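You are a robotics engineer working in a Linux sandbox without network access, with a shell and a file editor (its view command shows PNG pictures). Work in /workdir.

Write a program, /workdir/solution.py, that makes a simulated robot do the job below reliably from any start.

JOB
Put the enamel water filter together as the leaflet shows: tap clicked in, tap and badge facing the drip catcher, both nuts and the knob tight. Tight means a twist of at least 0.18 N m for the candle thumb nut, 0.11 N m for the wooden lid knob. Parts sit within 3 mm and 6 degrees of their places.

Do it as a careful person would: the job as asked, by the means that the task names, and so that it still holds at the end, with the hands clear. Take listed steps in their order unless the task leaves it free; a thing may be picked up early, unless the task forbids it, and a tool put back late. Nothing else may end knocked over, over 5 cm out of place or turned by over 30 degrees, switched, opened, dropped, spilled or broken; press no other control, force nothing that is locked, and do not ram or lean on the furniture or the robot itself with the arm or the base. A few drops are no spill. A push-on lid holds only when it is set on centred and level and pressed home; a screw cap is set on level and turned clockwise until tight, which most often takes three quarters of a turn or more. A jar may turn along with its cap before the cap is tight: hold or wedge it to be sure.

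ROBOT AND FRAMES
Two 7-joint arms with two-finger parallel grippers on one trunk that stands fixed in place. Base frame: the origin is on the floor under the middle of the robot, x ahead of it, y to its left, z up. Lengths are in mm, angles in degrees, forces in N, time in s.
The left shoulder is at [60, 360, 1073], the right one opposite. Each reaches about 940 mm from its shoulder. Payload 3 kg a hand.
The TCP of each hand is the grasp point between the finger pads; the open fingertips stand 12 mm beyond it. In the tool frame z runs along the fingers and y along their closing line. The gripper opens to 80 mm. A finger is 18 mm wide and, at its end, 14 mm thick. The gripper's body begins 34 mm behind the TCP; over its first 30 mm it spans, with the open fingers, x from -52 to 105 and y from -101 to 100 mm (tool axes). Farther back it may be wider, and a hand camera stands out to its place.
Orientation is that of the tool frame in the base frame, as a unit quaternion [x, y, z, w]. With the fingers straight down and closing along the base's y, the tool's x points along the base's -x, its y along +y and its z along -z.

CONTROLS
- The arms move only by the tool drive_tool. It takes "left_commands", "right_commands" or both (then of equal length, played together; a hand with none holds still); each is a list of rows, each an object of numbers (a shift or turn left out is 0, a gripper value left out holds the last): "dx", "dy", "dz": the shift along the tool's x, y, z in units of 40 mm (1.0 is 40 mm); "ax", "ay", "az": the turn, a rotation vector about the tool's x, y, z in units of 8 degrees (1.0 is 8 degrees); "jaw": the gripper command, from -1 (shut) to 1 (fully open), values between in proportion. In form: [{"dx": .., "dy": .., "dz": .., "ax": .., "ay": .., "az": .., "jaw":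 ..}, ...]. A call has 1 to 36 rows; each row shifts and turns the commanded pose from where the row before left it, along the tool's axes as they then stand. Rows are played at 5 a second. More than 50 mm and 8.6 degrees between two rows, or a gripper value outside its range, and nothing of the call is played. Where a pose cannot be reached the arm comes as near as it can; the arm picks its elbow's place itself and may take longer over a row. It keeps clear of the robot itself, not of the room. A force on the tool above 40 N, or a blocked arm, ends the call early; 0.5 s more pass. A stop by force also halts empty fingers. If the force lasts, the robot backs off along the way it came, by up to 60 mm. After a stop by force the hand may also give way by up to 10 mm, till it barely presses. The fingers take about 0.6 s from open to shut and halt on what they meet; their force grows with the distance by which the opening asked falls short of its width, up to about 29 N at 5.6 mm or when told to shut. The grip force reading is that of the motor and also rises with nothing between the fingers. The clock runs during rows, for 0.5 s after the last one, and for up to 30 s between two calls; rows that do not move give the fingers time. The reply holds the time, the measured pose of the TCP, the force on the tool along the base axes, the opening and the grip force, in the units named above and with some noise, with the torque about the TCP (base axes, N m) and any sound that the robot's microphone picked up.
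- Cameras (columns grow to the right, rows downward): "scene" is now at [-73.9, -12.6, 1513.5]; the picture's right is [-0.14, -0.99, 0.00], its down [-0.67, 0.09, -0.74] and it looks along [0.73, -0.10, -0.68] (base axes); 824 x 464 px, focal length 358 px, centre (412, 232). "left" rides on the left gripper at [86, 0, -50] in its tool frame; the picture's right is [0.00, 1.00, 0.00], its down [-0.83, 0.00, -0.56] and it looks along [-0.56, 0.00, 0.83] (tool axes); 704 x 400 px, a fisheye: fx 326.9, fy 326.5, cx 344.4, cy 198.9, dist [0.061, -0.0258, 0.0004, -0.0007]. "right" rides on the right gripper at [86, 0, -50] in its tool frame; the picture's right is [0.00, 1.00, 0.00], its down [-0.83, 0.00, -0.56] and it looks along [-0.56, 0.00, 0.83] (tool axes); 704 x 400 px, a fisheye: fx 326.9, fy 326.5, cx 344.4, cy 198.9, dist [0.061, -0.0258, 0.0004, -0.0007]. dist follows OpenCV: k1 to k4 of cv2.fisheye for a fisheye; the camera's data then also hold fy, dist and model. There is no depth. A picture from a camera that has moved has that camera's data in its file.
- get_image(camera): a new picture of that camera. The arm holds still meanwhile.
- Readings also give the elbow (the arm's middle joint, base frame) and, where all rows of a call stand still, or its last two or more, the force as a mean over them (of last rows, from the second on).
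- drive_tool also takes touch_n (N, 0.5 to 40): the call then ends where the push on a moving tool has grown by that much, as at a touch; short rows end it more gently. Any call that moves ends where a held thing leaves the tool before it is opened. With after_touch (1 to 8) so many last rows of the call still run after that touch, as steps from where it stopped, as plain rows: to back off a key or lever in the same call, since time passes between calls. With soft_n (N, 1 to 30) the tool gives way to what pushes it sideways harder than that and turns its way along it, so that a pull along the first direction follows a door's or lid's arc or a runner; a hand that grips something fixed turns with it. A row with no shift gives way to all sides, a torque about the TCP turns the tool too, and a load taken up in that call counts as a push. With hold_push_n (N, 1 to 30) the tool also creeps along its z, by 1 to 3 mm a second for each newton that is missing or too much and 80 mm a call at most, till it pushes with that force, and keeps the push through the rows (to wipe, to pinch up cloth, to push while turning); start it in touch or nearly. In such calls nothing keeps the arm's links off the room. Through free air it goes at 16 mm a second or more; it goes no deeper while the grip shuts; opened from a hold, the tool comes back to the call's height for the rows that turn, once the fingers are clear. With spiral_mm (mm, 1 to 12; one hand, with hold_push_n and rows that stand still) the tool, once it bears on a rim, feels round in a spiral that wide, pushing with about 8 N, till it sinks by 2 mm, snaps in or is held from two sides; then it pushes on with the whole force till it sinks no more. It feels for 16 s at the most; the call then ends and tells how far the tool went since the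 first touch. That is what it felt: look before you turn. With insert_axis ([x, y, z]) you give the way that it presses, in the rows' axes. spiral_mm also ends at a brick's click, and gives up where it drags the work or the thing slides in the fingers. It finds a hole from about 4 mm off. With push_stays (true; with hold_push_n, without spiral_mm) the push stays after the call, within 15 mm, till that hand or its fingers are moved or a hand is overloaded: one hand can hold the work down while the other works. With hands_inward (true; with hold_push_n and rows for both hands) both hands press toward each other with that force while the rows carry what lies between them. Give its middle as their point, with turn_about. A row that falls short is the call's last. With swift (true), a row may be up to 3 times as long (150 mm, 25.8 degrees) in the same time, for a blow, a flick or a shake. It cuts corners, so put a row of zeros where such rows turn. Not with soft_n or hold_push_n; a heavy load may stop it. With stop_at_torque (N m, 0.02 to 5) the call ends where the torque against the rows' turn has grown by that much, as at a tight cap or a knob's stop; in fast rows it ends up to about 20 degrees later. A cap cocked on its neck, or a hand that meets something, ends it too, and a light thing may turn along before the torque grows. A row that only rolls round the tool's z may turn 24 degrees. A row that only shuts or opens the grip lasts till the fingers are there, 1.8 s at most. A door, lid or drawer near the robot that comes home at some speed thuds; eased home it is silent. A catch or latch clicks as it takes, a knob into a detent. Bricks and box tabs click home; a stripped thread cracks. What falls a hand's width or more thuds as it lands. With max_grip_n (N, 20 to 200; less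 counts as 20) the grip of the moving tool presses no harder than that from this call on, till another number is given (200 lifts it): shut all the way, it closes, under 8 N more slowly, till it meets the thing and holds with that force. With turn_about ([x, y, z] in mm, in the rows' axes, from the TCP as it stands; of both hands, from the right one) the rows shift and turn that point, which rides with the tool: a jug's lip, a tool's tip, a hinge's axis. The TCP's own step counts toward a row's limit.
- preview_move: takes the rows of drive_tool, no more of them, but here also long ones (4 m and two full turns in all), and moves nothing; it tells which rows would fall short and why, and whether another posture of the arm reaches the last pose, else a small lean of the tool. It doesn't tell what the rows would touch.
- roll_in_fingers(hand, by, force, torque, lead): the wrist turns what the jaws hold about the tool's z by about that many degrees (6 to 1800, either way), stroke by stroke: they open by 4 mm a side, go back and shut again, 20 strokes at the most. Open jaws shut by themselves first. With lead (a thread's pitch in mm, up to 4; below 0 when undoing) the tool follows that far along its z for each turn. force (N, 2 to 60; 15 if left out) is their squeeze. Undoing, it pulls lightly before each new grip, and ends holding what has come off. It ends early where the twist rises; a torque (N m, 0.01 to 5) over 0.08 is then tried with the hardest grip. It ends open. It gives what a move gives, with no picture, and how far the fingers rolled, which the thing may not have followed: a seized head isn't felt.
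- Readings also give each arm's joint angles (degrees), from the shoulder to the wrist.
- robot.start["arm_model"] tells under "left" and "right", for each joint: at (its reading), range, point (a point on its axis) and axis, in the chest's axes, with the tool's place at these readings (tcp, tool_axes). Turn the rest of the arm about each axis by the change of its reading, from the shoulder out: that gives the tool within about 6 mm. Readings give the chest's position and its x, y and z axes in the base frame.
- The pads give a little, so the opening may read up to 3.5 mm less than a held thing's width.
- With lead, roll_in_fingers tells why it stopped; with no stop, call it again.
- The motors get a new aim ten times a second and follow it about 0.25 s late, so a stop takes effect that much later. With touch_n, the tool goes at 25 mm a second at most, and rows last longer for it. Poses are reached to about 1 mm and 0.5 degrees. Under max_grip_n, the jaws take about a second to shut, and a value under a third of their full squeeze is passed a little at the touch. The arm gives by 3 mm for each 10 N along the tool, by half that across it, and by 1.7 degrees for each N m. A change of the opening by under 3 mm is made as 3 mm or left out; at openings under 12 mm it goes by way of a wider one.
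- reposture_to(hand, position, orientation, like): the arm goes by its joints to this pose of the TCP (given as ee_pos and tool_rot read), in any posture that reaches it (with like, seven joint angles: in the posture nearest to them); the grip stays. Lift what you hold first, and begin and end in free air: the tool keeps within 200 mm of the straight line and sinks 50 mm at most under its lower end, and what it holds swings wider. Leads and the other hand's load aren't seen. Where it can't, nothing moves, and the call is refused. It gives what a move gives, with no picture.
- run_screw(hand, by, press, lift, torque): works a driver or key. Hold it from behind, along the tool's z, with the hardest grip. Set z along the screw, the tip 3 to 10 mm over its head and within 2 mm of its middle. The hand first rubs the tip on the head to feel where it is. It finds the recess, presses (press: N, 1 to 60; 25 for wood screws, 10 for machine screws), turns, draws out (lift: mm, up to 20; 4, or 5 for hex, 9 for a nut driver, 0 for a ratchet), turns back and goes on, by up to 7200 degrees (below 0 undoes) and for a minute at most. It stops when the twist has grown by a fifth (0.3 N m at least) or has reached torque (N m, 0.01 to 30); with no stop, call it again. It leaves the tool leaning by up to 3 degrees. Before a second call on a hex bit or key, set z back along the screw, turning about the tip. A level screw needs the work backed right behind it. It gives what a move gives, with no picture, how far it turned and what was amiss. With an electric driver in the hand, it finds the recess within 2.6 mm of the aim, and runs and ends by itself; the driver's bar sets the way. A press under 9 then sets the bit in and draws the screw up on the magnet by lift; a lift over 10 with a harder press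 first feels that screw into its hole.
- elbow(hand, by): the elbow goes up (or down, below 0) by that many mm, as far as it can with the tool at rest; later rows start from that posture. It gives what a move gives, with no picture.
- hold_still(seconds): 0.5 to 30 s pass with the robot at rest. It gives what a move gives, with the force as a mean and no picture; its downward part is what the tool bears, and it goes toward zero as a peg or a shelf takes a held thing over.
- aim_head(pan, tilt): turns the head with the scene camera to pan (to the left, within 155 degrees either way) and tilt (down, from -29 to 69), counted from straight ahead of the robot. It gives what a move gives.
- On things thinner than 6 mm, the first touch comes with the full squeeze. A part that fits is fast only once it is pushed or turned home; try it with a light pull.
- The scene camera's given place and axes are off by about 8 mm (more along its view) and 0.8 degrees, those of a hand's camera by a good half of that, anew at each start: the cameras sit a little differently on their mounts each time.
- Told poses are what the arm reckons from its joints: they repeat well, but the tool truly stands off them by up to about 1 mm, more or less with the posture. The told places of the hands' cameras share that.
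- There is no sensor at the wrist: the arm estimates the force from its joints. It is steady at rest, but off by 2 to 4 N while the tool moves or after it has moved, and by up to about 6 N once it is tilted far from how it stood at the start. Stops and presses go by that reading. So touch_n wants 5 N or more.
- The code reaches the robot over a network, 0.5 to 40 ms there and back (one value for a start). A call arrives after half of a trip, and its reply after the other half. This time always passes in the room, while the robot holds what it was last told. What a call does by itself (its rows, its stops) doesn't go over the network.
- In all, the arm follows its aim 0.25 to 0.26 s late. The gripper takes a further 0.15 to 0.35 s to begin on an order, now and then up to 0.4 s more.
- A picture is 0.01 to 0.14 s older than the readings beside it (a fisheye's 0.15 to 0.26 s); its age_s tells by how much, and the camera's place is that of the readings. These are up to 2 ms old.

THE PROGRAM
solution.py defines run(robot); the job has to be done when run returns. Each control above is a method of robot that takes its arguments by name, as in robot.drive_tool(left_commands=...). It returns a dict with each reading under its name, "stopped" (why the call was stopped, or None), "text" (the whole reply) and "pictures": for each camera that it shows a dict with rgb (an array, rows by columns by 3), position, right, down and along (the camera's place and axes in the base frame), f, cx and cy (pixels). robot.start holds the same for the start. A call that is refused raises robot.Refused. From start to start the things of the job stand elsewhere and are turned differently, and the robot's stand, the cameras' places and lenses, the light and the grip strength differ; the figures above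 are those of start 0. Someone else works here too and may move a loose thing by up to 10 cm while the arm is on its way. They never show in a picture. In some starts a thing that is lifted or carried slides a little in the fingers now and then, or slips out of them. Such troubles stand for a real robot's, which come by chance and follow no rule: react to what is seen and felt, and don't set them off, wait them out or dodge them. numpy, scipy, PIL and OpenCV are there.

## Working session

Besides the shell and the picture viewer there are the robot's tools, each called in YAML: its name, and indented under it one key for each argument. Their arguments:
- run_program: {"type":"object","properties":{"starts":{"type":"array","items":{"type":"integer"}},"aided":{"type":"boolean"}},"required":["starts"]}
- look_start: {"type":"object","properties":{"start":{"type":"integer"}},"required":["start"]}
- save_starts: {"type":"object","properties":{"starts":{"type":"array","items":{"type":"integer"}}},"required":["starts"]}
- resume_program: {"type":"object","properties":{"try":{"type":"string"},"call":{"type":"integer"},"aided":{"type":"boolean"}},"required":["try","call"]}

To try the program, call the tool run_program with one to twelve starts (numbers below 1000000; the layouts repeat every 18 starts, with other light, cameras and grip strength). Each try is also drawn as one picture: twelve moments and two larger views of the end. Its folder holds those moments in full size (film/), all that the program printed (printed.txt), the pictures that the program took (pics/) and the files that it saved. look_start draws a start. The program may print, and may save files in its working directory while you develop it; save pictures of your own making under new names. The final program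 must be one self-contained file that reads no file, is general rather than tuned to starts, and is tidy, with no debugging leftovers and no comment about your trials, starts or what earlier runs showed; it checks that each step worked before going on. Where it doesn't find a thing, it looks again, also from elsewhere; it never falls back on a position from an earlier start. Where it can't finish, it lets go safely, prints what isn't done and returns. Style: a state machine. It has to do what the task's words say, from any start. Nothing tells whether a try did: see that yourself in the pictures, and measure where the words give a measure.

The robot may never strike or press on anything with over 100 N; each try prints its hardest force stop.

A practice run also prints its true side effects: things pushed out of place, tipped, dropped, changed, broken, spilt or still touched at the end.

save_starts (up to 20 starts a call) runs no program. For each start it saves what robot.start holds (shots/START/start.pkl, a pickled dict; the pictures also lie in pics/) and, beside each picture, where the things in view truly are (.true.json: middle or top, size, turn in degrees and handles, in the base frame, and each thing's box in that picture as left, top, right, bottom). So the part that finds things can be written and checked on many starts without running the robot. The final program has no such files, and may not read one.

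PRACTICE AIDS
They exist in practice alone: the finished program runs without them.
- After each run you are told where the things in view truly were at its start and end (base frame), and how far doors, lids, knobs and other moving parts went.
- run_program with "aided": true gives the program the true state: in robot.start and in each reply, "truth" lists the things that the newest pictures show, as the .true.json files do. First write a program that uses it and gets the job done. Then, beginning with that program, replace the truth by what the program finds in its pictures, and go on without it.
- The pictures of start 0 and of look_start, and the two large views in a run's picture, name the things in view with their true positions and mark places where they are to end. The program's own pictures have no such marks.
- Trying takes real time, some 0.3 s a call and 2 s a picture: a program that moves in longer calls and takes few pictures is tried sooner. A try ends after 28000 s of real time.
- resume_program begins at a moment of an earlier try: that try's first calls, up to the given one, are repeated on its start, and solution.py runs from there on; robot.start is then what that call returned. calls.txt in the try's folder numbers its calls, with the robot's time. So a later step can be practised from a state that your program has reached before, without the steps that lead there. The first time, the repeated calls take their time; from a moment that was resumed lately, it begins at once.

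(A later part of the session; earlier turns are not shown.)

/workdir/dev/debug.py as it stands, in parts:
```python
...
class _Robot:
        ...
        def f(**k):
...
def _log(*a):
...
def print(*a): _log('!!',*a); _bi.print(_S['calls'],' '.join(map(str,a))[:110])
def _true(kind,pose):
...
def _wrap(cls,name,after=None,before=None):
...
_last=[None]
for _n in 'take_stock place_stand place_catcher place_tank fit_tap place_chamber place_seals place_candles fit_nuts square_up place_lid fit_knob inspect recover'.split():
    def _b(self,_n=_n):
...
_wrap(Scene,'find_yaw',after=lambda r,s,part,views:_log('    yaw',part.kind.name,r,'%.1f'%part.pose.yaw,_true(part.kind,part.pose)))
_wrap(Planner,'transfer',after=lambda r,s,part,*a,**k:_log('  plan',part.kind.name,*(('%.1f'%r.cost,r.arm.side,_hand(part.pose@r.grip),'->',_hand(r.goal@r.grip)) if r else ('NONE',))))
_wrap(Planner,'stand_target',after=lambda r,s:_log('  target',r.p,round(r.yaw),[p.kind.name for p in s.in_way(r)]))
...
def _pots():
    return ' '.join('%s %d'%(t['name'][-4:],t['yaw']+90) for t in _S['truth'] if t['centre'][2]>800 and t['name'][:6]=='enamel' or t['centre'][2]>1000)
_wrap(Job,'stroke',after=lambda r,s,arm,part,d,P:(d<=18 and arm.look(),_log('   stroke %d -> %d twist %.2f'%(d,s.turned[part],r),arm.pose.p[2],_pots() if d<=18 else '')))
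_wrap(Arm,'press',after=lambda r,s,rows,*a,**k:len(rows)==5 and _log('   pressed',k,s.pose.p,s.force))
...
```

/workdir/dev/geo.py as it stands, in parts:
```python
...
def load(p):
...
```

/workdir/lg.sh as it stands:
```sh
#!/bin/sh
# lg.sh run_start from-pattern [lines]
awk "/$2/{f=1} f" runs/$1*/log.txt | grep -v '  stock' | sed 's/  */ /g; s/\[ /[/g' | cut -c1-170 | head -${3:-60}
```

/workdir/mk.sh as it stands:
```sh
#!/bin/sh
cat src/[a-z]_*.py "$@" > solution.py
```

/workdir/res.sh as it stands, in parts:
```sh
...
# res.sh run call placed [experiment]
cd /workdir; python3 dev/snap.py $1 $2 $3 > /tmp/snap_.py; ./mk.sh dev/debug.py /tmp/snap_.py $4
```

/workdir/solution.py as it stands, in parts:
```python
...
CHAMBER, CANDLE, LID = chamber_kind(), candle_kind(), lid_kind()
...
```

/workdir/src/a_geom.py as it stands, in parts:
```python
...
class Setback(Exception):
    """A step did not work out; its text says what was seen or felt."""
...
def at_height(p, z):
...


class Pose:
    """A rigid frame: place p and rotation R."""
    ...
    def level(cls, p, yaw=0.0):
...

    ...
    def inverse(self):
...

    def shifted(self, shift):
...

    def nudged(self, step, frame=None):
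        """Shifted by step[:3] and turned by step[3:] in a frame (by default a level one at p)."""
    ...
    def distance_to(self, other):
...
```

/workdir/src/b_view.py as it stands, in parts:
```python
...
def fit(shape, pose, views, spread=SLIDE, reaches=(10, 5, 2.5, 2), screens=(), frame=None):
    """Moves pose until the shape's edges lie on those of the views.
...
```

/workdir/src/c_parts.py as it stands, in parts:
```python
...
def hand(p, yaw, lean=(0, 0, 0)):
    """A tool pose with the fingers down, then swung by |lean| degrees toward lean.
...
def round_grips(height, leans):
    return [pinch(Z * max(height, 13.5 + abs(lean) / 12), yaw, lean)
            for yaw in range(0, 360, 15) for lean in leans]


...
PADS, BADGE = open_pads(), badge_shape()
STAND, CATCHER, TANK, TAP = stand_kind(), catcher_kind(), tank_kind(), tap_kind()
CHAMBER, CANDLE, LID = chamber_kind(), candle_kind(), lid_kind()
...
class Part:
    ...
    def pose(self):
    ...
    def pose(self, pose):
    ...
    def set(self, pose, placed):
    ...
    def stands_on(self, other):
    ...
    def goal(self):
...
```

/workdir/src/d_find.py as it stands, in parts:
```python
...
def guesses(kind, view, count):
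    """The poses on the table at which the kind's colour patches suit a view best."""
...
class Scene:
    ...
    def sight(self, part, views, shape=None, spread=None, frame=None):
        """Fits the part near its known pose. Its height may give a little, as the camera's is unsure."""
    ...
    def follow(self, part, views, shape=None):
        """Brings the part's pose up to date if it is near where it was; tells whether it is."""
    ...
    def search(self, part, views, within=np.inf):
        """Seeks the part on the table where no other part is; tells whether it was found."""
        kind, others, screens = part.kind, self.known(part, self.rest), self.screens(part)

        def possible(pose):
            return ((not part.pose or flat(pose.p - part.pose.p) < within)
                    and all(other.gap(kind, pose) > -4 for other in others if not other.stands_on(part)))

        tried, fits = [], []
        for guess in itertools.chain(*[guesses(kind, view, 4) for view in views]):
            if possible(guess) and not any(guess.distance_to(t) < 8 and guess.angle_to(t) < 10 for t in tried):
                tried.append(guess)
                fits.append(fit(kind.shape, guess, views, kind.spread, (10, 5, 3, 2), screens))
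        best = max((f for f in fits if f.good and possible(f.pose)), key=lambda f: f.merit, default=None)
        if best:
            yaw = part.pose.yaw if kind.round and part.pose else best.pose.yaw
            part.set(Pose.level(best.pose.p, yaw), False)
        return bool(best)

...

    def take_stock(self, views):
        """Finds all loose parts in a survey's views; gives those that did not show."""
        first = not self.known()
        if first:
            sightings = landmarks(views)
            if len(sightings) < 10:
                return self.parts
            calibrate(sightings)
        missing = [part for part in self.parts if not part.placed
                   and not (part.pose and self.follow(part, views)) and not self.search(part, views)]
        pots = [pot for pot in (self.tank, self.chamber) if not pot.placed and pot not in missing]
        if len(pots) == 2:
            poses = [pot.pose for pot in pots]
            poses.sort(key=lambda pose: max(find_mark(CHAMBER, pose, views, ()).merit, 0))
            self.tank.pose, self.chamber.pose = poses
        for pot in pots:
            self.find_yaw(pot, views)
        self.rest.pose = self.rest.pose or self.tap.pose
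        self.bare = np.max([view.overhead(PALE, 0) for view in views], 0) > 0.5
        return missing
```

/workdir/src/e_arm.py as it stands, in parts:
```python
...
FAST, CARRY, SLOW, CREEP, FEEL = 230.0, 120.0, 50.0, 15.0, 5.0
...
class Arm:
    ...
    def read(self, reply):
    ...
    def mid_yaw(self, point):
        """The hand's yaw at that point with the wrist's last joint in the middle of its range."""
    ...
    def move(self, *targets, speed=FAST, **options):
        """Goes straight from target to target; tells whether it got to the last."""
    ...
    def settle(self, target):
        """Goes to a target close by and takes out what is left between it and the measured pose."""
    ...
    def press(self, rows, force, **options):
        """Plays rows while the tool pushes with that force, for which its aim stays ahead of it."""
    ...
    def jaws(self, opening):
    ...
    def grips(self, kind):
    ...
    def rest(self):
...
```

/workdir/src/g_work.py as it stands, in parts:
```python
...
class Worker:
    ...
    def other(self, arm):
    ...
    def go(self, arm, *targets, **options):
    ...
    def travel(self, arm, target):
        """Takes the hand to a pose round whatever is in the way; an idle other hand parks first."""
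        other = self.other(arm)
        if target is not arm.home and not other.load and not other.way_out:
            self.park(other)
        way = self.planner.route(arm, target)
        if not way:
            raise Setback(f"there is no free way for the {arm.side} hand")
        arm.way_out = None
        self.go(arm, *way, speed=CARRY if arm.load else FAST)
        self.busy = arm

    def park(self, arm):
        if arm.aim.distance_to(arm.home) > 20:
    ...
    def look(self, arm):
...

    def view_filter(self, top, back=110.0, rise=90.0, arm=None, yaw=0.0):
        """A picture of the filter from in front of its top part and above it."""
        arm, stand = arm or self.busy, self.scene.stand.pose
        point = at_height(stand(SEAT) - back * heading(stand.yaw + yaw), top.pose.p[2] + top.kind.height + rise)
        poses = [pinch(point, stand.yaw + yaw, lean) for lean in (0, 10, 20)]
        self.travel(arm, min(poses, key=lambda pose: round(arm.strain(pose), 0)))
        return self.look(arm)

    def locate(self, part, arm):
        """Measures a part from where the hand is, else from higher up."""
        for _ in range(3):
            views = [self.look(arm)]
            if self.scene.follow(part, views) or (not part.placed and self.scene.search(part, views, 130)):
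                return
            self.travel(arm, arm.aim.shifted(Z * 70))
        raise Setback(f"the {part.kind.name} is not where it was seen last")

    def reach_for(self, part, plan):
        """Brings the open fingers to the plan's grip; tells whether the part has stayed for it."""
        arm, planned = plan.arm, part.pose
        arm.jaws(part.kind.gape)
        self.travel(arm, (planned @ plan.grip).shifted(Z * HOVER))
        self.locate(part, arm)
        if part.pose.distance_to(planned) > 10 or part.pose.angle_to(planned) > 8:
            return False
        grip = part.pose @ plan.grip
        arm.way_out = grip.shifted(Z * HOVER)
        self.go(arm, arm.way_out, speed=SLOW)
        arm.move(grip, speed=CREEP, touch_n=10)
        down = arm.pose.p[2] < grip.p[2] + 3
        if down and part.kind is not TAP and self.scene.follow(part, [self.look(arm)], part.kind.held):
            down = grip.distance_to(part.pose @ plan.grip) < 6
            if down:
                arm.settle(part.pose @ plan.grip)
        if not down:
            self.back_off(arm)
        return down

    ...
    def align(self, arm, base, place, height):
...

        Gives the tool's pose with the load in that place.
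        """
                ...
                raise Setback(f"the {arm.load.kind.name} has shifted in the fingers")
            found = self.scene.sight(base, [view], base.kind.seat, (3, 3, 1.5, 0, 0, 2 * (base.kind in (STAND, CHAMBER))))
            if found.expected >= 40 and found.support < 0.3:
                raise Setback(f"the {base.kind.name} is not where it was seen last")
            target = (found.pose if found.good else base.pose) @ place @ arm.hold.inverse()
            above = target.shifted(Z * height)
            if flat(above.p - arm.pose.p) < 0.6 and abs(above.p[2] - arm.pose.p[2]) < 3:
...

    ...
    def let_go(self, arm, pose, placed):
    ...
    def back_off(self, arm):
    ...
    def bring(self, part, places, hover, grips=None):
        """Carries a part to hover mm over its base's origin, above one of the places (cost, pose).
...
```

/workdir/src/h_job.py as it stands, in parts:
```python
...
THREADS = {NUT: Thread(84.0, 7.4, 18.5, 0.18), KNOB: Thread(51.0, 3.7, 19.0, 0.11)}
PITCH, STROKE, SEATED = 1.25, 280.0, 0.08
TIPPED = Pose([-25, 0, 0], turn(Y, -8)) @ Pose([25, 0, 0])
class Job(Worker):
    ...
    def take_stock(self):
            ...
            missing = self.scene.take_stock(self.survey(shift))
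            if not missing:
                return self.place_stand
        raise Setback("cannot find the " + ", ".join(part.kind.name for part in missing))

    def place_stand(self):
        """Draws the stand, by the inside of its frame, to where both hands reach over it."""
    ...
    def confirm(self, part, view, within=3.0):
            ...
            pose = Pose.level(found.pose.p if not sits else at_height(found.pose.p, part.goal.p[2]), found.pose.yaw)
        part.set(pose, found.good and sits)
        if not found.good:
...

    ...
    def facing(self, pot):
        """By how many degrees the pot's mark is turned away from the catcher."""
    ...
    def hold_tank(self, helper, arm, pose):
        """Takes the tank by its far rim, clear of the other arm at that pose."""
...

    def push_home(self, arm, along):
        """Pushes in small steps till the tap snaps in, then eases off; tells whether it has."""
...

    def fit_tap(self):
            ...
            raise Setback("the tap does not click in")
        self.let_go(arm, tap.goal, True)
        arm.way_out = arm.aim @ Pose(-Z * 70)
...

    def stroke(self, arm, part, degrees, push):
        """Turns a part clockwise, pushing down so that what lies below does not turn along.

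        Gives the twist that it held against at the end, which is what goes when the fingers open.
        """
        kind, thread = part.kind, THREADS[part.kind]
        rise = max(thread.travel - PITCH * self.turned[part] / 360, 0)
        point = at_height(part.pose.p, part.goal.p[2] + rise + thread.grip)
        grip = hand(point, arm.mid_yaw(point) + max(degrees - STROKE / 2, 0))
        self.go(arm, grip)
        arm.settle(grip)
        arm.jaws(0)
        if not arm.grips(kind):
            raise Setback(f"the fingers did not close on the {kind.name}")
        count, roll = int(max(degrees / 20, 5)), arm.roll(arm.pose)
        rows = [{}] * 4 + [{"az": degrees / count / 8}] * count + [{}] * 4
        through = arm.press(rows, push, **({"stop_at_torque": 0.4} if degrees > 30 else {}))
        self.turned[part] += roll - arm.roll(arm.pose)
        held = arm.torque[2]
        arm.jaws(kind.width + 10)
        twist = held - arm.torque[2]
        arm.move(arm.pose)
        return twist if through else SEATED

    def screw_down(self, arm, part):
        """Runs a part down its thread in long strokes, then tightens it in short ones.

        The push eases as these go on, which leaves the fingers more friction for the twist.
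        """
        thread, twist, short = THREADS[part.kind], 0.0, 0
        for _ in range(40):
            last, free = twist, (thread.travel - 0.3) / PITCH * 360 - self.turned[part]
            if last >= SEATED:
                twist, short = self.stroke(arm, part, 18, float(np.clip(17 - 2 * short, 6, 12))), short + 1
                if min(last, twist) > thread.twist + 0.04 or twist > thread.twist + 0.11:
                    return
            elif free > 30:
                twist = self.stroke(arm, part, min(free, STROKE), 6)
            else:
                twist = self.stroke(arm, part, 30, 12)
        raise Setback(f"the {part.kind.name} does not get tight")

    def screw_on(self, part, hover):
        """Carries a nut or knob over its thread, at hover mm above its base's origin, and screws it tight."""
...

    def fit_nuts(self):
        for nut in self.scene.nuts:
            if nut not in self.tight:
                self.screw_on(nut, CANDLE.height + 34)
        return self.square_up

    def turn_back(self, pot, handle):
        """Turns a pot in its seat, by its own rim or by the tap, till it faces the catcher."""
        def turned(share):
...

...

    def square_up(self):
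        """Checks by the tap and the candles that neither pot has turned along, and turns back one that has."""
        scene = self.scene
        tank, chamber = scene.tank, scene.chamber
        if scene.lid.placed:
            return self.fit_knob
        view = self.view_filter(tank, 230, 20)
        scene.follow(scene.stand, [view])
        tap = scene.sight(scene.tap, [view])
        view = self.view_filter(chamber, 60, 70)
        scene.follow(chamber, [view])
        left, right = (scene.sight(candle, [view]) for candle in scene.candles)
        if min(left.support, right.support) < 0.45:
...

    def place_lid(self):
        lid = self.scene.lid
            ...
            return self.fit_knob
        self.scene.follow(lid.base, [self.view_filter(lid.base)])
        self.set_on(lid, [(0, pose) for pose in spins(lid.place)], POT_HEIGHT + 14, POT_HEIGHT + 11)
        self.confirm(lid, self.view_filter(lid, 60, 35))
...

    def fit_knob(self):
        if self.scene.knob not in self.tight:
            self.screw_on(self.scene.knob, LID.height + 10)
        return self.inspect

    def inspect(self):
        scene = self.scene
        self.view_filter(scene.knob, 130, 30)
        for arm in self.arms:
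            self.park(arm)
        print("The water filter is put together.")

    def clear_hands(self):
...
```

```bash
cd /workdir && cat > /tmp/e2.py <<'EOF'
import sys; sys.path.insert(0,'/workdir/dev'); from sub import sub
F='src/d_find.py'
sub(F,'''        tried, fits = [], []
        for guess in itertools.chain(*[guesses(kind, view, 4) for view in views]):
''','''        starts = [guess for view in views for guess in guesses(kind, view, 4)]
        if self.tank.stands_on(part):
            starts = [part.pose.shifted([x, y, 0]) for x, y in itertools.product(range(-48, 49, 12), repeat=2)]
        tried, fits = [], []
        for guess in starts:
''')
sub(F,'''    def take_stock(self, views):
''','''    def follow_turn(self, pot, part, shape, views):
        """Brings a pot's yaw up to date by a shape on a part that turns with it; tells whether that showed."""
        axis, screens = Pose(pot.pose.p), self.screens(part)
        best = max((fit(shape, part.pose.nudged(np.r_[0 * Z, yaw * Z], axis), views, (1, 1, 1.5, 0, 0, 2),
                        (5, 3, 2), screens, axis) for yaw in range(-30, 31, 2)), key=lambda found: found.merit)
        shown = best.hits >= 20 and best.support > 0.5
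        if shown:
            pot.pose = Pose.level(pot.pose.p, pot.pose.yaw + best.pose.yaw - part.pose.yaw)
        return shown

    def take_stock(self, views):
''')
F='src/g_work.py'
sub(F,'''        self.busy = arm

    def park''','''        arm.aim, self.busy = arm.pose, arm

    def park''')
sub(F,'''    def view_filter(self, top, back=110.0, rise=90.0, arm=None, yaw=0.0):''','''    def view_filter(self, top, back=110.0, rise=90.0, arm=None, yaw=0.0, leans=(0, 10, 20)):''')
sub(F,'''for lean in (0, 10, 20)]
        self.travel(arm, min''','''for lean in leans]
        self.travel(arm, min''')
sub(F,'''    def locate(self, part, arm):''','''    def measure_filter(self):
        """Measures how the stand and the pots on it sit and face; tells whether all of that showed."""
        scene = self.scene
        tank, chamber = scene.tank, scene.chamber
        top = max((part for part in scene.parts if part.placed), key=lambda part: part.pose.p[2] + part.kind.height)
        marks = [(tank, scene.tap, TAP.shape) if scene.tap.placed else (tank, tank, TANK.mark)]
        marks += [(chamber, chamber, BADGE)] * chamber.placed
        self.busy.jaws(80)
        above = self.view_filter(top, 110, 60)
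        for yaw in (0, 20, -20):
            front = self.view_filter(marks[-1][0], 192, 16, yaw=yaw, leans=[20])
            shown = [scene.follow(scene.stand, [above, front])]
            for pot, part, shape in marks:
                shown += [scene.follow(pot, [above, front]), scene.follow_turn(pot, part, shape, [front])]
            if all(shown):
                return True
        return False

    def locate(self, part, arm):''')
sub(F,'''        arm.move(grip, speed=CREEP, touch_n=10)
        down = arm.pose.p[2] < grip.p[2] + 3
        if down and part.kind is not TAP and self.scene.follow(part, [self.look(arm)], part.kind.held):
            down = grip.distance_to(part.pose @ plan.grip) < 6
            if down:
                arm.settle(part.pose @ plan.grip)
        if not down:
            self.back_off(arm)
''','''        down = arm.move(grip, speed=CREEP, touch_n=10) or arm.pose.p[2] < grip.p[2] + 3
        if down and part.kind is not TAP and self.scene.follow(part, [self.look(arm)], part.kind.held):
            down = grip.distance_to(part.pose @ plan.grip) < 6
        if down:
            arm.settle(part.pose @ plan.grip)
        else:
            self.back_off(arm)
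''')
sub(F,'''            found = self.scene.sight(base, [view], base.kind.seat, (3, 3, 1.5, 0, 0, 2 * (base.kind in (STAND, CHAMBER))))
            if found.expected >= 40 and found.support < 0.3:
                raise Setback(f"the {base.kind.name} is not where it was seen last")
            target = (found.pose if found.good else base.pose) @ place @ arm.hold.inverse()
''','''            spread = (3, 3, 1.5, 0, 0, 2 if base.kind in (STAND, CHAMBER) else 0)
            found = self.scene.sight(base, [view], base.kind.seat, spread)
            if found.expected >= 40 and found.support < 0.3:
                raise Setback(f"the {base.kind.name} is not where it was seen last")
            target = (found.pose if found.good else base.pose) @ place @ arm.hold.inverse()
            if found.good:
                base.pose = Pose(at_height(found.pose.p, base.pose.p[2]), found.pose.R)
''')
F='src/h_job.py'
sub(F,'PITCH, STROKE, SEATED = 1.25, 280.0, 0.08','PITCH, LONG_STROKE, SHORT_STROKE = 1.25, 280.0, 13.0')
sub(F,'''            if not missing:
                return self.place_stand
''','''            if not missing:
                if self.scene.tank.placed:
                    self.measure_filter()
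                return self.place_stand
''')
s=open(F).read()
a=s.index('    def push_home'); b=s.index('        self.let_go(arm, tap.goal, True)')
s=s[:a]+'''    def aim_tap(self, arm):
        """Looks at the socket past the held tap; gives the tool's pose with the tap in it."""
        scene = self.scene
        tank, screens = scene.tank.pose, scene.screens(scene.tank)
        for shift in ([-5, 50, 45], [-5, -50, 45], [-20, 30, 20]):
            self.go(arm, arm.way_out, arm.way_out.shifted(np.multiply(shift, [1, arm.sign, 1])), speed=SLOW)
            view = self.look(arm)
            socket = max((fit(TANK.mark, tank.shifted(Y * y), [view], (0.5, 2, 2, 0, 0, 0), (10, 5, 3, 2), screens)
                          for y in (0, -5, 5)), key=lambda found: found.merit)
            if socket.hits >= 15 and socket.support > 0.45:
                return socket.pose @ scene.tap.place @ arm.hold.inverse()
        raise Setback("the tap's socket is not where it was seen last")

    def push_home(self, arm, target, along):
        """Pushes in small steps till the tap snaps in, then eases off; tells whether it has.

        A touch far short of the target is one on the socket's face, and is not pushed on.
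        """
        arm.settle(target.shifted(-along * 22))
        arm.rest()
        free, arm.sounds = arm.force @ along, ""
        arm.move(target.shifted(along * 4), speed=FEEL, touch_n=8)
        for _ in range(20):
            force = free - arm.force @ along
            if "snap" in arm.sounds or force > (26 if (target.p - arm.pose.p) @ along < 9 else 10):
                break
            arm.move(arm.aim.shifted(along * 1.2), speed=FEEL)
        for _ in range(20):
            if free - arm.force @ along < 5:
                break
            arm.move(arm.aim.shifted(-along * 1.0), speed=FEEL)
        return "snap" in arm.sounds

    def fit_tap(self):
        scene = self.scene
        tap, tank = scene.tap, scene.tank
        if tap.placed:
            return self.place_chamber
        arm, _ = self.bring(tap, [(0, tap.place.shifted(-X * 36))], 0)
        helper, along = self.other(arm), tank.pose.R[:, 0]
        self.hold_tank(helper, arm, tap.goal @ arm.hold.inverse())
        for nudge in ([0, 0, 0], [0, 0, 3], [0, 0, -3], [0, 0, 6], [0, 3, 0], [0, -3, 0], [0, 0, 9]):
            target = self.aim_tap(arm).shifted(nudge)
            self.go(arm, target.shifted(-along * 36), speed=SLOW)
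            if self.push_home(arm, target, along):
                break
        else:
            raise Setback("the tap does not click in")
'''+s[b:]
a=s.index('    def stroke'); b=s.index('    def screw_on')
s=s[:a]+'''    def stroke(self, arm, part, degrees, push):
        """Turns a part clockwise, pushing down so that what lies below does not turn along.

        Gives the twist that it held against at the end, which is what goes when the fingers open.
        """
        kind, thread = part.kind, THREADS[part.kind]
        rise = max(thread.travel - PITCH * self.turned[part] / 360, 0)
        point = at_height(part.pose.p, part.goal.p[2] + rise + thread.grip)
        roll = arm.roll(arm.pose)
        if roll - degrees < -LONG_STROKE / 2:
            roll = max(degrees - LONG_STROKE / 2, 100)
        grip = hand(point, arm.mid_yaw(point) + roll)
        self.go(arm, grip)
        arm.settle(grip)
        arm.jaws(0)
        if not arm.grips(kind):
            raise Setback(f"the fingers did not close on the {kind.name}")
        count = int(max(degrees / 20, 4))
        rows = [{}] * 4 + [{"az": degrees / count / 8}] * count + [{}] * 4
        arm.press(rows, push, **({"stop_at_torque": 0.4} if degrees > SHORT_STROKE else {}))
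        self.turned[part] += roll - arm.roll(arm.pose)
        held = arm.torque[2]
        arm.jaws(kind.width + 10)
        twist = held - arm.torque[2]
        arm.move(arm.pose)
        return twist

    def screw_down(self, arm, part):
        """Runs a part down its thread in long strokes, then tightens it in short ones.

        The twist comes and goes as the fingers slip over the ribs, so every high reading counts.
        Once the part bears, the push eases, which leaves the fingers more friction for the twist.
        """
        thread = THREADS[part.kind]
        run = (thread.travel - 0.3) / PITCH * 360
        for _ in range(12):
            free = run - self.turned[part]
            if free < 2 * SHORT_STROKE or self.stroke(arm, part, min(free, LONG_STROKE), 6) > thread.twist + 0.04:
                break
        bearing = proof = 0
        for _ in range(70):
            twist = self.stroke(arm, part, SHORT_STROKE, float(np.clip(17 - bearing, 6, 13)))
            bearing += twist > 0.12 or bearing > 1
            proof += int(twist > thread.twist + 0.04) + int(twist > thread.twist + 0.11)
            if proof >= 3:
                return
        raise Setback(f"the {part.kind.name} does not get tight")

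'''+s[b:]
a=s.index('    def fit_nuts'); b=s.index('    def turn_back')
s=s[:a]+'''    def fit_nuts(self):
        for nut in self.scene.nuts:
            if nut not in self.tight:
                self.screw_on(nut, CANDLE.height + 34)
                return self.square_up
        return self.place_lid

'''+s[b:]
a=s.index('    def square_up'); b=s.index('    def place_lid')
s=s[:a]+'''    def square_up(self):
        """Checks by the tap and the badge that neither pot has turned along, and turns back one that has."""
        scene = self.scene
        if not self.measure_filter():
            raise Setback("the tap and the badge do not show")
        for pot, handle in ((scene.tank, scene.tap), (scene.chamber, scene.chamber)):
            if abs(self.facing(pot)) > 3.5:
                self.turn_back(pot, handle)
                return self.square_up
        return self.fit_nuts

'''+s[b:]
open(F,'w').write(s)
EOF
python3 /tmp/e2.py && grep -n "place_candles" -A6 src/h_job.py | tail -8
```

```text
240-
241:    def place_candles(self):
242-        for candle in self.scene.candles:
243-            if not candle.placed and not self.confirm(candle, self.thread_on(candle, (24, 32)), 4):
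244-                raise Setback("the filter candle is not down on its seal")
245-        return self.fit_nuts
246-
247-    def engage(self, arm, part, place):
```

```bash
cd /workdir && cat > /tmp/e3.py <<'EOF'
import sys; sys.path.insert(0,'/workdir/dev'); from sub import sub
F='src/h_job.py'
sub(F,'''is not down on its seal")
        return self.fit_nuts''','''is not down on its seal")
        return self.square_up''')
sub(F,'''        for pot, handle in ((scene.tank, scene.tap), (scene.chamber, scene.chamber)):
            if abs(self.facing(pot)) > 3.5:
''','''        for pot, handle in ((scene.tank, scene.tap), (scene.chamber, scene.chamber)):
            if abs(self.facing(pot)) > 3.5 and not scene.lid.stands_on(handle):
''')
sub(F,'''        self.scene.follow(lid.base, [self.view_filter(lid.base)])
''','')
sub(F,'''            self.screw_on(self.scene.knob, LID.height + 10)
        return self.inspect

    def inspect(self):
        scene = self.scene
        self.view_filter(scene.knob, 130, 30)
        for arm in self.arms:
            self.park(arm)
        print("The water filter is put together.")
''','''            self.screw_on(self.scene.knob, LID.height + 10)
            return self.square_up
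        return self.finish

    def finish(self):
        for arm in self.arms:
            self.park(arm)
        askew = [pot.kind.name for pot in (self.scene.tank, self.scene.chamber) if abs(self.facing(pot)) > 6]
        print(f"Not done: the {askew[0]} is askew." if askew else "The water filter is put together.")
''')
F='dev/debug.py'
sub(F,'fit_knob inspect recover','fit_knob finish recover')
sub(F,'''(d<=18 and arm.look(),_log('   stroke %d -> %d twist %.2f'%(d,s.turned[part],r),arm.pose.p[2],_pots() if d<=18 else '')))''',
'''(r>.12 and arm.look(),_log('   stroke %d P%d -> %d twist %.2f'%(d,P,s.turned[part],r),arm.pose.p[2],_pots() if r>.12 else '')))''')
sub(F,'''_wrap(Planner,'transfer',''','''_wrap(Scene,'follow_turn',after=lambda r,s,pot,part,sh,views:_log('    turn',pot.kind.name,r,'%.1f'%pot.pose.yaw,(lambda f:'%d/%d'%(f.hits,f.expected))(fit(sh,part.pose,views,(1,1,1.5,0,0,0),(3,2),s.screens(part))),_true(pot.kind,pot.pose)))
_wrap(Job,'aim_tap',after=lambda r,s,arm:_log('   aim',r.p,'socket',(r@arm.hold@s.scene.tap.place.inverse()).p-s.scene.tank.pose.p,_true(TANK,s.scene.tank.pose),_true(TAP,arm.load.pose)))
_wrap(Planner,'transfer',''')
EOF
python3 /tmp/e3.py && ./mk.sh dev/debug.py && python3 -c "import ast;ast.parse(open('solution.py').read())" && python3 -m pyflakes solution.py 2>&1 | head
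```

```text
python3.13: No module named pyflakes
```

run_program:
  starts: [0,6,7,8,9,10]
  aided: true

```text
start 0: the program crashed; ended at 681 s after 401 calls; force stops 0; side effects: none; picture: runs/044_start0/film.png
truly, at the start (base frame, mm): oak filter stand middle [812.0, -127.0, 767.0], turned -88.0 degrees; drip catcher middle [629.0, 91.0, 741.0], turned -79.0 degrees; enamel tank middle [853.0, 143.0, 790.0], turned -139.0 degrees; enamel top chamber middle [807.0, -337.0, 790.0], turned -89.0 degrees; candle seal middle [595.0, -37.0, 735.0], turned -99.0 degrees; filter candle middle [656.0, -389.0, 766.0], turned -82.0 degrees; candle seal middle [804.0, -525.0, 735.0], turned 121.0 degrees; filter candle middle [887.0, -560.0, 766.0], turned -118.0 degrees; enamel lid middle [816.0, 416.0, 755.0], turned 157.0 degrees; push-in tap middle [686.0, 185.0, 772.0], turned -109.0 degrees; candle thumb nut middle [608.0, -241.0, 737.0], turned -161.0 degrees; candle thumb nut middle [741.0, -558.0, 737.0], turned -172.0 degrees; wooden lid knob middle [673.0, -605.0, 741.0], turned -35.0 degrees; tap rest middle [679.0, 188.0, 742.0], turned -109.0 degrees
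truly, at the end (base frame, mm): oak filter stand middle [665.0, -83.0, 767.0], turned -91.0 degrees; drip catcher middle [561.0, -83.0, 755.0], turned -91.0 degrees; enamel tank middle [707.0, -84.0, 856.0], turned -90.0 degrees; enamel top chamber middle [707.0, -84.0, 966.0], turned -90.0 degrees; candle seal middle [708.0, -46.0, 925.0], turned -39.0 degrees; filter candle middle [708.0, -45.0, 966.0], turned 9.0 degrees; candle seal middle [707.0, -124.0, 925.0], turned -163.0 degrees; filter candle middle [708.0, -124.0, 966.0], turned 164.0 degrees; enamel lid middle [816.0, 416.0, 755.0], turned 157.0 degrees; push-in tap middle [588.0, -84.0, 837.0], turned -90.0 degrees; candle thumb nut middle [608.0, -241.0, 737.0], turned -161.0 degrees; candle thumb nut middle [741.0, -558.0, 737.0], turned -172.0 degrees; wooden lid knob middle [673.0, -605.0, 741.0], turned -35.0 degrees; bean packet middle [728.0, 640.0, 750.0], turned -6.0 degrees; tap rest middle [679.0, 188.0, 742.0], turned -109.0 degrees
truly, parts that move: yellow mailer right inner wall turns from 90 (shut) to 0 (open) degrees: 0 at the start, 0 to 0 on the way, 0 at the end
84 place_catcher: the drip catcher is no longer in the fingers
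Traceback (most recent call last):
  File "solution.py", line 1952, in run
    experiment(job) if 'experiment' in globals() else job.run()
                                                      ~~~~~~~^^
  File "solution.py", line 1465, in run
    state = state()
  File "solution.py", line 1890, in g
    r=f(self,*a,**k)
  File "solution.py", line 1890, in g
    r=f(self,*a,**k)
  File "solution.py", line 1797, in square_up
    if not self.measure_filter():
           ~~~~~~~~~~~~~~~~~~~^^
  File "solution.py", line 1262, in measure_filter
    marks += [(chamber, chamber, BADGE)] * chamber.placed
             ~~~~~~~~~~~~~~~~~~~~~~~~~~~~^~~~~~~~~~~~~~~~
TypeError: can't multiply sequence by non-int of type 'numpy.bool'

start 6: the program crashed; ended at 639 s after 387 calls; force stops 0; side effects: none; picture: runs/044_start6/film.png
truly, at the start (base frame, mm): oak filter stand middle [740.0, -28.0, 767.0], turned -88.0 degrees; drip catcher middle [601.0, 232.0, 741.0], turned -86.0 degrees; enamel tank middle [865.0, 210.0, 790.0], turned -83.0 degrees; enamel top chamber middle [850.0, -284.0, 790.0], turned -152.0 degrees; candle seal middle [653.0, -296.0, 735.0], turned -96.0 degrees; filter candle middle [587.0, -467.0, 766.0], turned -152.0 degrees; candle seal middle [582.0, -176.0, 735.0], turned -58.0 degrees; filter candle middle [644.0, -238.0, 766.0], turned -172.0 degrees; enamel lid middle [728.0, 513.0, 755.0], turned 140.0 degrees; push-in tap middle [690.0, 333.0, 772.0], turned -59.0 degrees; candle thumb nut middle [573.0, -238.0, 737.0], turned -45.0 degrees; candle thumb nut middle [693.0, -387.0, 737.0], turned -96.0 degrees; wooden lid knob middle [561.0, -66.0, 741.0], turned 89.0 degrees; tap rest middle [684.0, 329.0, 742.0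], turned -59.0 degrees
truly, at the end (base frame, mm): oak filter stand middle [665.0, -38.0, 767.0], turned -89.0 degrees; drip catcher middle [561.0, -39.0, 755.0], turned -89.0 degrees; enamel tank middle [707.0, -37.0, 856.0], turned -89.0 degrees; enamel top chamber middle [708.0, -36.0, 966.0], turned -87.0 degrees; candle seal middle [710.0, -75.0, 925.0], turned 57.0 degrees; filter candle middle [710.0, -75.0, 966.0], turned -59.0 degrees; candle seal middle [707.0, 3.0, 925.0], turned -54.0 degrees; filter candle middle [708.0, 3.0, 966.0], turned -110.0 degrees; enamel lid middle [728.0, 513.0, 755.0], turned 140.0 degrees; push-in tap middle [589.0, -39.0, 837.0], turned -89.0 degrees; candle thumb nut middle [573.0, -238.0, 737.0], turned -45.0 degrees; candle thumb nut middle [693.0, -387.0, 737.0], turned -96.0 degrees; wooden lid knob middle [777.0, -473.0, 741.0], turned 178.0 degrees; tap rest middle [684.0, 329.0, 742.0], turned -59.0 degrees; bean packet middle [728.0, 740.0, 750.0], turned -6.0 degrees
Traceback (most recent call last):
  File "solution.py", line 1952, in run
    experiment(job) if 'experiment' in globals() else job.run()
                                                      ~~~~~~~^^
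  File "solution.py", line 1465, in run
    state = state()
  File "solution.py", line 1890, in g
    r=f(self,*a,**k)
  File "solution.py", line 1890, in g
    r=f(self,*a,**k)
  File "solution.py", line 1797, in square_up
    if not self.measure_filter():
           ~~~~~~~~~~~~~~~~~~~^^
  File "solution.py", line 1262, in measure_filter
    marks += [(chamber, chamber, BADGE)] * chamber.placed
             ~~~~~~~~~~~~~~~~~~~~~~~~~~~~^~~~~~~~~~~~~~~~
TypeError: can't multiply sequence by non-int of type 'numpy.bool'

start 7: the program crashed; ended at 615 s after 371 calls; force stops 0; side effects: none; picture: runs/044_start7/film.png
truly, at the start (base frame, mm): oak filter stand middle [820.0, 33.0, 767.0], turned -94.0 degrees; drip catcher middle [687.0, 280.0, 741.0], turned -136.0 degrees; enamel tank middle [839.0, 280.0, 790.0], turned -91.0 degrees; enamel top chamber middle [816.0, -210.0, 790.0], turned -87.0 degrees; candle seal middle [571.0, -114.0, 735.0], turned 109.0 degrees; filter candle middle [654.0, -122.0, 766.0], turned -153.0 degrees; candle seal middle [854.0, -342.0, 735.0], turned -156.0 degrees; filter candle middle [648.0, -346.0, 766.0], turned 51.0 degrees; enamel lid middle [824.0, 542.0, 755.0], turned -45.0 degrees; push-in tap middle [695.0, 371.0, 772.0], turned -81.0 degrees; candle thumb nut middle [628.0, 8.0, 737.0], turned -14.0 degrees; candle thumb nut middle [648.0, -280.0, 737.0], turned -67.0 degrees; wooden lid knob middle [665.0, -412.0, 741.0], turned 74.0 degrees; tap rest middle [687.0, 370.0, 742.0], turned -81.0 degrees
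truly, at the end (base frame, mm): oak filter stand middle [666.0, 21.0, 767.0], turned -89.0 degrees; drip catcher middle [563.0, 21.0, 755.0], turned -89.0 degrees; enamel tank middle [708.0, 23.0, 856.0], turned -88.0 degrees; enamel top chamber middle [708.0, 24.0, 966.0], turned -88.0 degrees; candle seal middle [706.0, 64.0, 925.0], turned 112.0 degrees; filter candle middle [707.0, 64.0, 966.0], turned -165.0 degrees; candle seal middle [710.0, -16.0, 925.0], turned 177.0 degrees; filter candle middle [711.0, -15.0, 966.0], turned 54.0 degrees; enamel lid middle [824.0, 542.0, 755.0], turned -45.0 degrees; push-in tap middle [590.0, 17.0, 837.0], turned -88.0 degrees; candle thumb nut middle [578.0, 211.0, 737.0], turned 30.0 degrees; candle thumb nut middle [648.0, -280.0, 737.0], turned -67.0 degrees; wooden lid knob middle [665.0, -412.0, 741.0], turned 74.0 degrees; tap rest middle [687.0, 370.0, 742.0], turned -81.0 degrees
Traceback (most recent call last):
  File "solution.py", line 1952, in run
    experiment(job) if 'experiment' in globals() else job.run()
                                                      ~~~~~~~^^
  File "solution.py", line 1465, in run
    state = state()
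  File "solution.py", line 1890, in g
    r=f(self,*a,**k)
  File "solution.py", line 1890, in g
    r=f(self,*a,**k)
  File "solution.py", line 1797, in square_up
    if not self.measure_filter():
           ~~~~~~~~~~~~~~~~~~~^^
  File "solution.py", line 1262, in measure_filter
    marks += [(chamber, chamber, BADGE)] * chamber.placed
             ~~~~~~~~~~~~~~~~~~~~~~~~~~~~^~~~~~~~~~~~~~~~
TypeError: can't multiply sequence by non-int of type 'numpy.bool'

start 8: the program crashed; ended at 643 s after 368 calls; force stops 0; side effects: none; picture: runs/044_start8/film.png
truly, at the start (base frame, mm): oak filter stand middle [839.0, -13.0, 767.0], turned -89.0 degrees; drip catcher middle [606.0, 187.0, 741.0], turned 172.0 degrees; enamel tank middle [774.0, 247.0, 790.0], turned -88.0 degrees; enamel top chamber middle [823.0, -265.0, 790.0], turned 14.0 degrees; candle seal middle [612.0, 67.0, 735.0], turned 45.0 degrees; filter candle middle [575.0, -214.0, 766.0], turned -79.0 degrees; candle seal middle [677.0, -346.0, 735.0], turned -164.0 degrees; filter candle middle [762.0, -420.0, 766.0], turned 123.0 degrees; enamel lid middle [795.0, 502.0, 755.0], turned 156.0 degrees; push-in tap middle [615.0, 327.0, 772.0], turned -55.0 degrees; candle thumb nut middle [570.0, -293.0, 737.0], turned 125.0 degrees; candle thumb nut middle [774.0, -519.0, 737.0], turned -26.0 degrees; wooden lid knob middle [612.0, -123.0, 741.0], turned -91.0 degrees; tap rest middle [609.0, 322.0, 742.0], turned -55.0 degrees
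truly, at the end (base frame, mm): oak filter stand middle [664.0, -49.0, 767.0], turned -90.0 degrees; drip catcher middle [560.0, -50.0, 755.0], turned 90.0 degrees; enamel tank middle [707.0, -50.0, 856.0], turned -89.0 degrees; enamel top chamber middle [708.0, -50.0, 966.0], turned -89.0 degrees; candle seal middle [707.0, -10.0, 925.0], turned -74.0 degrees; filter candle middle [709.0, -89.0, 966.0], turned -62.0 degrees; candle seal middle [710.0, -89.0, 925.0], turned -57.0 degrees; filter candle middle [706.0, -11.0, 966.0], turned -90.0 degrees; enamel lid middle [795.0, 502.0, 755.0], turned 156.0 degrees; push-in tap middle [588.0, -52.0, 837.0], turned -89.0 degrees; candle thumb nut middle [570.0, -293.0, 737.0], turned 125.0 degrees; candle thumb nut middle [774.0, -519.0, 737.0], turned -26.0 degrees; wooden lid knob middle [597.0, -418.0, 741.0], turned -76.0 degrees; tap rest middle [609.0, 322.0, 742.0], turned -55.0 degrees; bean packet middle [728.0, 740.0, 750.0], turned -6.0 degrees
truly, parts that move: yellow mailer right inner wall turns from 90 (shut) to 0 (open) degrees: 0 at the start, 0 to 0 on the way, 0 at the end
Traceback (most recent call last):
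  File "solution.py", line 1952, in run
    experiment(job) if 'experiment' in globals() else job.run()
                                                      ~~~~~~~^^
  File "solution.py", line 1465, in run
    state = state()
  File "solution.py", line 1890, in g
    r=f(self,*a,**k)
  File "solution.py", line 1890, in g
    r=f(self,*a,**k)
  File "solution.py", line 1797, in square_up
    if not self.measure_filter():
           ~~~~~~~~~~~~~~~~~~~^^
  File "solution.py", line 1262, in measure_filter
    marks += [(chamber, chamber, BADGE)] * chamber.placed
             ~~~~~~~~~~~~~~~~~~~~~~~~~~~~^~~~~~~~~~~~~~~~
TypeError: can't multiply sequence by non-int of type 'numpy.bool'

start 9: the program crashed; ended at 720 s after 428 calls; force stops 0; side effects: none; picture: runs/044_start9/film.png
truly, at the start (base frame, mm): oak filter stand middle [789.0, 26.0, 767.0], turned -87.0 degrees; drip catcher middle [655.0, 213.0, 741.0], turned 94.0 degrees; enamel tank middle [839.0, 309.0, 790.0], turned -84.0 degrees; enamel top chamber middle [838.0, -227.0, 790.0], turned -89.0 degrees; candle seal middle [586.0, -8.0, 735.0], turned -139.0 degrees; filter candle middle [662.0, -444.0, 766.0], turned 154.0 degrees; candle seal middle [646.0, -130.0, 735.0], turned 10.0 degrees; filter candle middle [814.0, -369.0, 766.0], turned -21.0 degrees; enamel lid middle [715.0, 551.0, 755.0], turned 62.0 degrees; push-in tap middle [645.0, 323.0, 772.0], turned -112.0 degrees; candle thumb nut middle [688.0, -184.0, 737.0], turned 60.0 degrees; candle thumb nut middle [558.0, 110.0, 737.0], turned 139.0 degrees; wooden lid knob middle [633.0, -294.0, 741.0], turned -173.0 degrees; tap rest middle [638.0, 326.0, 742.0], turned -112.0 degrees
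truly, at the end (base frame, mm): oak filter stand middle [665.0, -28.0, 767.0], turned -84.0 degrees; drip catcher middle [562.0, -39.0, 755.0], turned 96.0 degrees; enamel tank middle [707.0, -23.0, 856.0], turned -82.0 degrees; enamel top chamber middle [707.0, -24.0, 966.0], turned -82.0 degrees; candle seal middle [714.0, -62.0, 925.0], turned 176.0 degrees; filter candle middle [713.0, -62.0, 966.0], turned -153.0 degrees; candle seal middle [700.0, 15.0, 925.0], turned -103.0 degrees; filter candle middle [701.0, 15.0, 966.0], turned 78.0 degrees; enamel lid middle [715.0, 551.0, 755.0], turned 62.0 degrees; push-in tap middle [590.0, -39.0, 837.0], turned -82.0 degrees; candle thumb nut middle [688.0, -184.0, 737.0], turned 60.0 degrees; candle thumb nut middle [558.0, 110.0, 737.0], turned 139.0 degrees; wooden lid knob middle [633.0, -294.0, 741.0], turned -173.0 degrees; tap rest middle [638.0, 326.0, 742.0], turned -112.0 degrees
Traceback (most recent call last):
  File "solution.py", line 1952, in run
    experiment(job) if 'experiment' in globals() else job.run()
                                                      ~~~~~~~^^
  File "solution.py", line 1465, in run
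    state = state()
  File "solution.py", line 1890, in g
    r=f(self,*a,**k)
  File "solution.py", line 1890, in g
    r=f(self,*a,**k)
  File "solution.py", line 1797, in square_up
    if not self.measure_filter():
           ~~~~~~~~~~~~~~~~~~~^^
  File "solution.py", line 1262, in measure_filter
    marks += [(chamber, chamber, BADGE)] * chamber.placed
             ~~~~~~~~~~~~~~~~~~~~~~~~~~~~^~~~~~~~~~~~~~~~
TypeError: can't multiply sequence by non-int of type 'numpy.bool'

start 10: the program ran to its end; ended at 354 s after 204 calls; force stops 0; side effects: none; picture: runs/044_start10/film.png
truly, at the start (base frame, mm): oak filter stand middle [783.0, -73.0, 767.0], turned -91.0 degrees; drip catcher middle [611.0, 91.0, 741.0], turned -144.0 degrees; enamel tank middle [826.0, 149.0, 790.0], turned -101.0 degrees; enamel top chamber middle [879.0, -331.0, 790.0], turned 122.0 degrees; candle seal middle [589.0, -83.0, 735.0], turned 172.0 degrees; filter candle middle [668.0, -244.0, 766.0], turned -163.0 degrees; candle seal middle [579.0, -167.0, 735.0], turned -37.0 degrees; filter candle middle [679.0, -487.0, 766.0], turned -26.0 degrees; enamel lid middle [775.0, 420.0, 755.0], turned 11.0 degrees; push-in tap middle [593.0, 279.0, 772.0], turned -110.0 degrees; candle thumb nut middle [566.0, -454.0, 737.0], turned 146.0 degrees; candle thumb nut middle [898.0, -517.0, 737.0], turned 115.0 degrees; wooden lid knob middle [628.0, -323.0, 741.0], turned -63.0 degrees; tap rest middle [585.0, 281.0, 742.0], turned -110.0 degrees
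truly, at the end (base frame, mm): oak filter stand middle [663.0, -69.0, 767.0], turned -90.0 degrees; drip catcher middle [611.0, 91.0, 741.0], turned -144.0 degrees; enamel tank middle [826.0, 149.0, 790.0], turned -101.0 degrees; enamel top chamber middle [879.0, -331.0, 790.0], turned 122.0 degrees; candle seal middle [596.0, 408.0, 735.0], turned 38.0 degrees; filter candle middle [668.0, -244.0, 766.0], turned -163.0 degrees; candle seal middle [705.0, -385.0, 735.0], turned 25.0 degrees; filter candle middle [679.0, -487.0, 766.0], turned -26.0 degrees; enamel lid middle [775.0, 420.0, 755.0], turned 11.0 degrees; push-in tap middle [593.0, 279.0, 772.0], turned -110.0 degrees; candle thumb nut middle [566.0, -454.0, 737.0], turned 146.0 degrees; candle thumb nut middle [898.0, -517.0, 737.0], turned 115.0 degrees; wooden lid knob middle [628.0, -323.0, 741.0], turned -63.0 degrees; tap rest middle [585.0, 281.0, 742.0], turned -110.0 degrees; bean packet middle [728.0, 690.0, 750.0], turned -6.0 degrees
truly, parts that move: yellow mailer right inner wall turns from 90 (shut) to 0 (open) degrees: 0 at the start, 0 to 0 on the way, 0 at the end
88 place_catcher: no hand can take the drip catcher to its place
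116 place_catcher: no hand can take the drip catcher to its place
144 place_catcher: no hand can take the drip catcher to its place
173 place_catcher: no hand can take the drip catcher to its place
202 place_catcher: no hand can take the drip catcher to its place
204 Not done: tank, top chamber, lid, filter candle, filter candle, lid knob, thumb nut, thumb nut, candle seal, c
```

```bash
cd /workdir && python3 - <<'EOF'
import sys; sys.path.insert(0,'/workdir/dev'); from sub import sub
sub('src/g_work.py','''        marks += [(chamber, chamber, BADGE)] * chamber.placed
''','''        if chamber.placed:
            marks.append((chamber, chamber, BADGE))
''')
sub('src/h_job.py','part.set(pose, found.good and sits)','part.set(pose, bool(found.good and sits))')
EOF
./lg.sh 044_start10 '== place_stand' 45; grep -E 'aim|pushed|!!|see drip|see stand' runs/044_start*/log.txt | grep -v start10 | sed 's/  */ /g; s/\[ /[/g; s/runs.044_//; s/.log.txt//' | cut -c1-190 | grep -E 'aim|pushed|!!'
```

```text
 28 37 == place_stand
 28 37 target [662. -70. 730.] 0 ['candle seal', 'candle seal']
 28 37 plan candle seal 3.7 right [579. -167. 744.] yaw -30 lean 0 -> [704. -384. 744.] yaw 30 lean 0
 32 67 see candle seal 60/60 [578.7 -167.5 729.9] err [-0.3 -0.5 -0.1]
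 36 74 see candle seal 59/60 [578.6 -167.2 730.3] err [-0.4 -0.2 0.3]
 42 84 hold candle seal True 31/38 [-0.8 -0. -0.9] [0.1 -0.3 -0.3] err [0.7 -0.1 0.3]
 44 91 lowered to 0.3 above [704. -384.9 742.9] F [-0.3 -0.5 0.9] open 26.8
 48 96 see candle seal 60/60 [705.2 -384.8 730.3] err [0.2 0.2 0.3]
 48 96 target [662. -70. 730.] 0 ['candle seal']
 48 96 plan candle seal 3.4 left [589. -83. 744.] yaw 0 lean 0 -> [596. 408. 744.] yaw -135 lean 0
 53 106 see candle seal 60/60 [588.4 -83.7 730.5] err [-0.6 -0.7 0.5]
 57 113 see candle seal 60/60 [588.6 -83.7 730.4] err [-0.4 -0.7 0.4]
 66 129 hold candle seal True 30/38 [-0.6 -0. -0.8] [0.1 -0.5 -0.3] err [0. 0.2 0.3]
 68 136 lowered to 0.7 above [596. 408.3 743.4] F [-0.5 -0.6 -1.3] open 26.8
 72 140 see candle seal 60/60 [595.6 407.6 730.3] err [-0.4 -0.4 0.3]
 72 140 target [662. -70. 730.] 0 []
 72 140 plan stand 0.7 left [669. -71. 758.] yaw -1 lean 0 -> [548. -70. 758.] yaw 0 lean 0
 76 148 see stand 91/92 [783.3 -72.8 730.7] err [0.3 0.2 0.7] yaw 0.5
 80 156 see stand 59/63 [783.7 -72.5 730.6] err [0.7 0.5 0.6] yaw 0.4
 88 172 see stand 99/103 [662.7 -69.3 730.7] err [-0.3 -0.3 0.7] yaw 0.4
 88 172 == place_catcher
 88 172 plan drip catcher NONE
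 88 172 plan drip catcher NONE
 88 172 plan tank NONE
 88 172 !! place_catcher: no hand can take the drip catcher to its place
 88 172 == recover
 88 172 == take_stock
 116 212 yaw tank True -10.1 err [0.2 -0.4 0. ] yaw 0.9
 116 212 yaw top chamber True -148.3 err [0.1 0.4 0. ] yaw -0.3
 116 212 == place_stand
 116 212 == place_catcher
 116 212 plan drip catcher NONE
 116 212 plan drip catcher NONE
 116 212 plan tank NONE
 116 212 !! place_catcher: no hand can take the drip catcher to its place
 116 212 == recover
 116 212 == take_stock
 144 255 yaw tank True -10.4 err [0.5 -0.6 0. ] yaw 0.6
 144 255 yaw top chamber True -147.9 err [0.2 0.4 0. ] yaw 0.1
 144 255 == place_stand
 144 255 == place_catcher
 144 255 plan drip catcher NONE
 144 255 plan drip catcher NONE
 144 255 plan tank NONE
 144 255 !! place_catcher: no hand can take the drip catcher to its place
start0: 84 161 !! place_catcher: the drip catcher is no longer in the fingers
start0: 214 353 aim [574.6 -84.4 838.7] socket [-0.1 1.1 -0.3] err [0.4 -0.6 0. ] yaw 0.4 err [-1.1 0.5 0.6] yaw 0.5
start0: 230 376 pushed True [575.5 -84.3 838.1] [-6.3 -0.4 -3.7]
start6: 183 298 aim [574.9 -38.6 838.8] socket [-0. 5.5 -0.2] err [-0.7 -1.3 -0. ] yaw 1.6 err [-0.2 1.2 -0.1] yaw 0.0
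start6: 200 323 pushed True [577.6 -39.9 837.9] [-6.5 0.4 -3.7]
start7: 168 278 aim [576.5 15.9 839.6] socket [-0. 2.6 0.4] err [-0.5 -1. 0. ] yaw 0.4 err [-1. -0.6 0.4] yaw -0.6
start7: 186 303 pushed True [578.3 15.5 838.9] [-5.1 2.9 -4.6]
start8: 183 315 aim [573.9 -52.4 840. ] socket [-0.1 0.5 0.8] err [0.6 -0.5 0. ] yaw 0.1 err [0.6 -0.1 -0.1] yaw -0.0
start8: 196 336 pushed True [577.7 -53.1 838. ] [-6.6 2.4 -0.9]
start9: 201 340 aim [576.3 -42.8 839.9] socket [-0. 2.5 -0. ] err [-0.3 -0.6 0. ] yaw 1.5 err [-0.5 -0.4 -0.2] yaw -1.2
start9: 219 366 pushed True [578.1 -43.1 839.1] [-5.6 0.4 -4.6]
```

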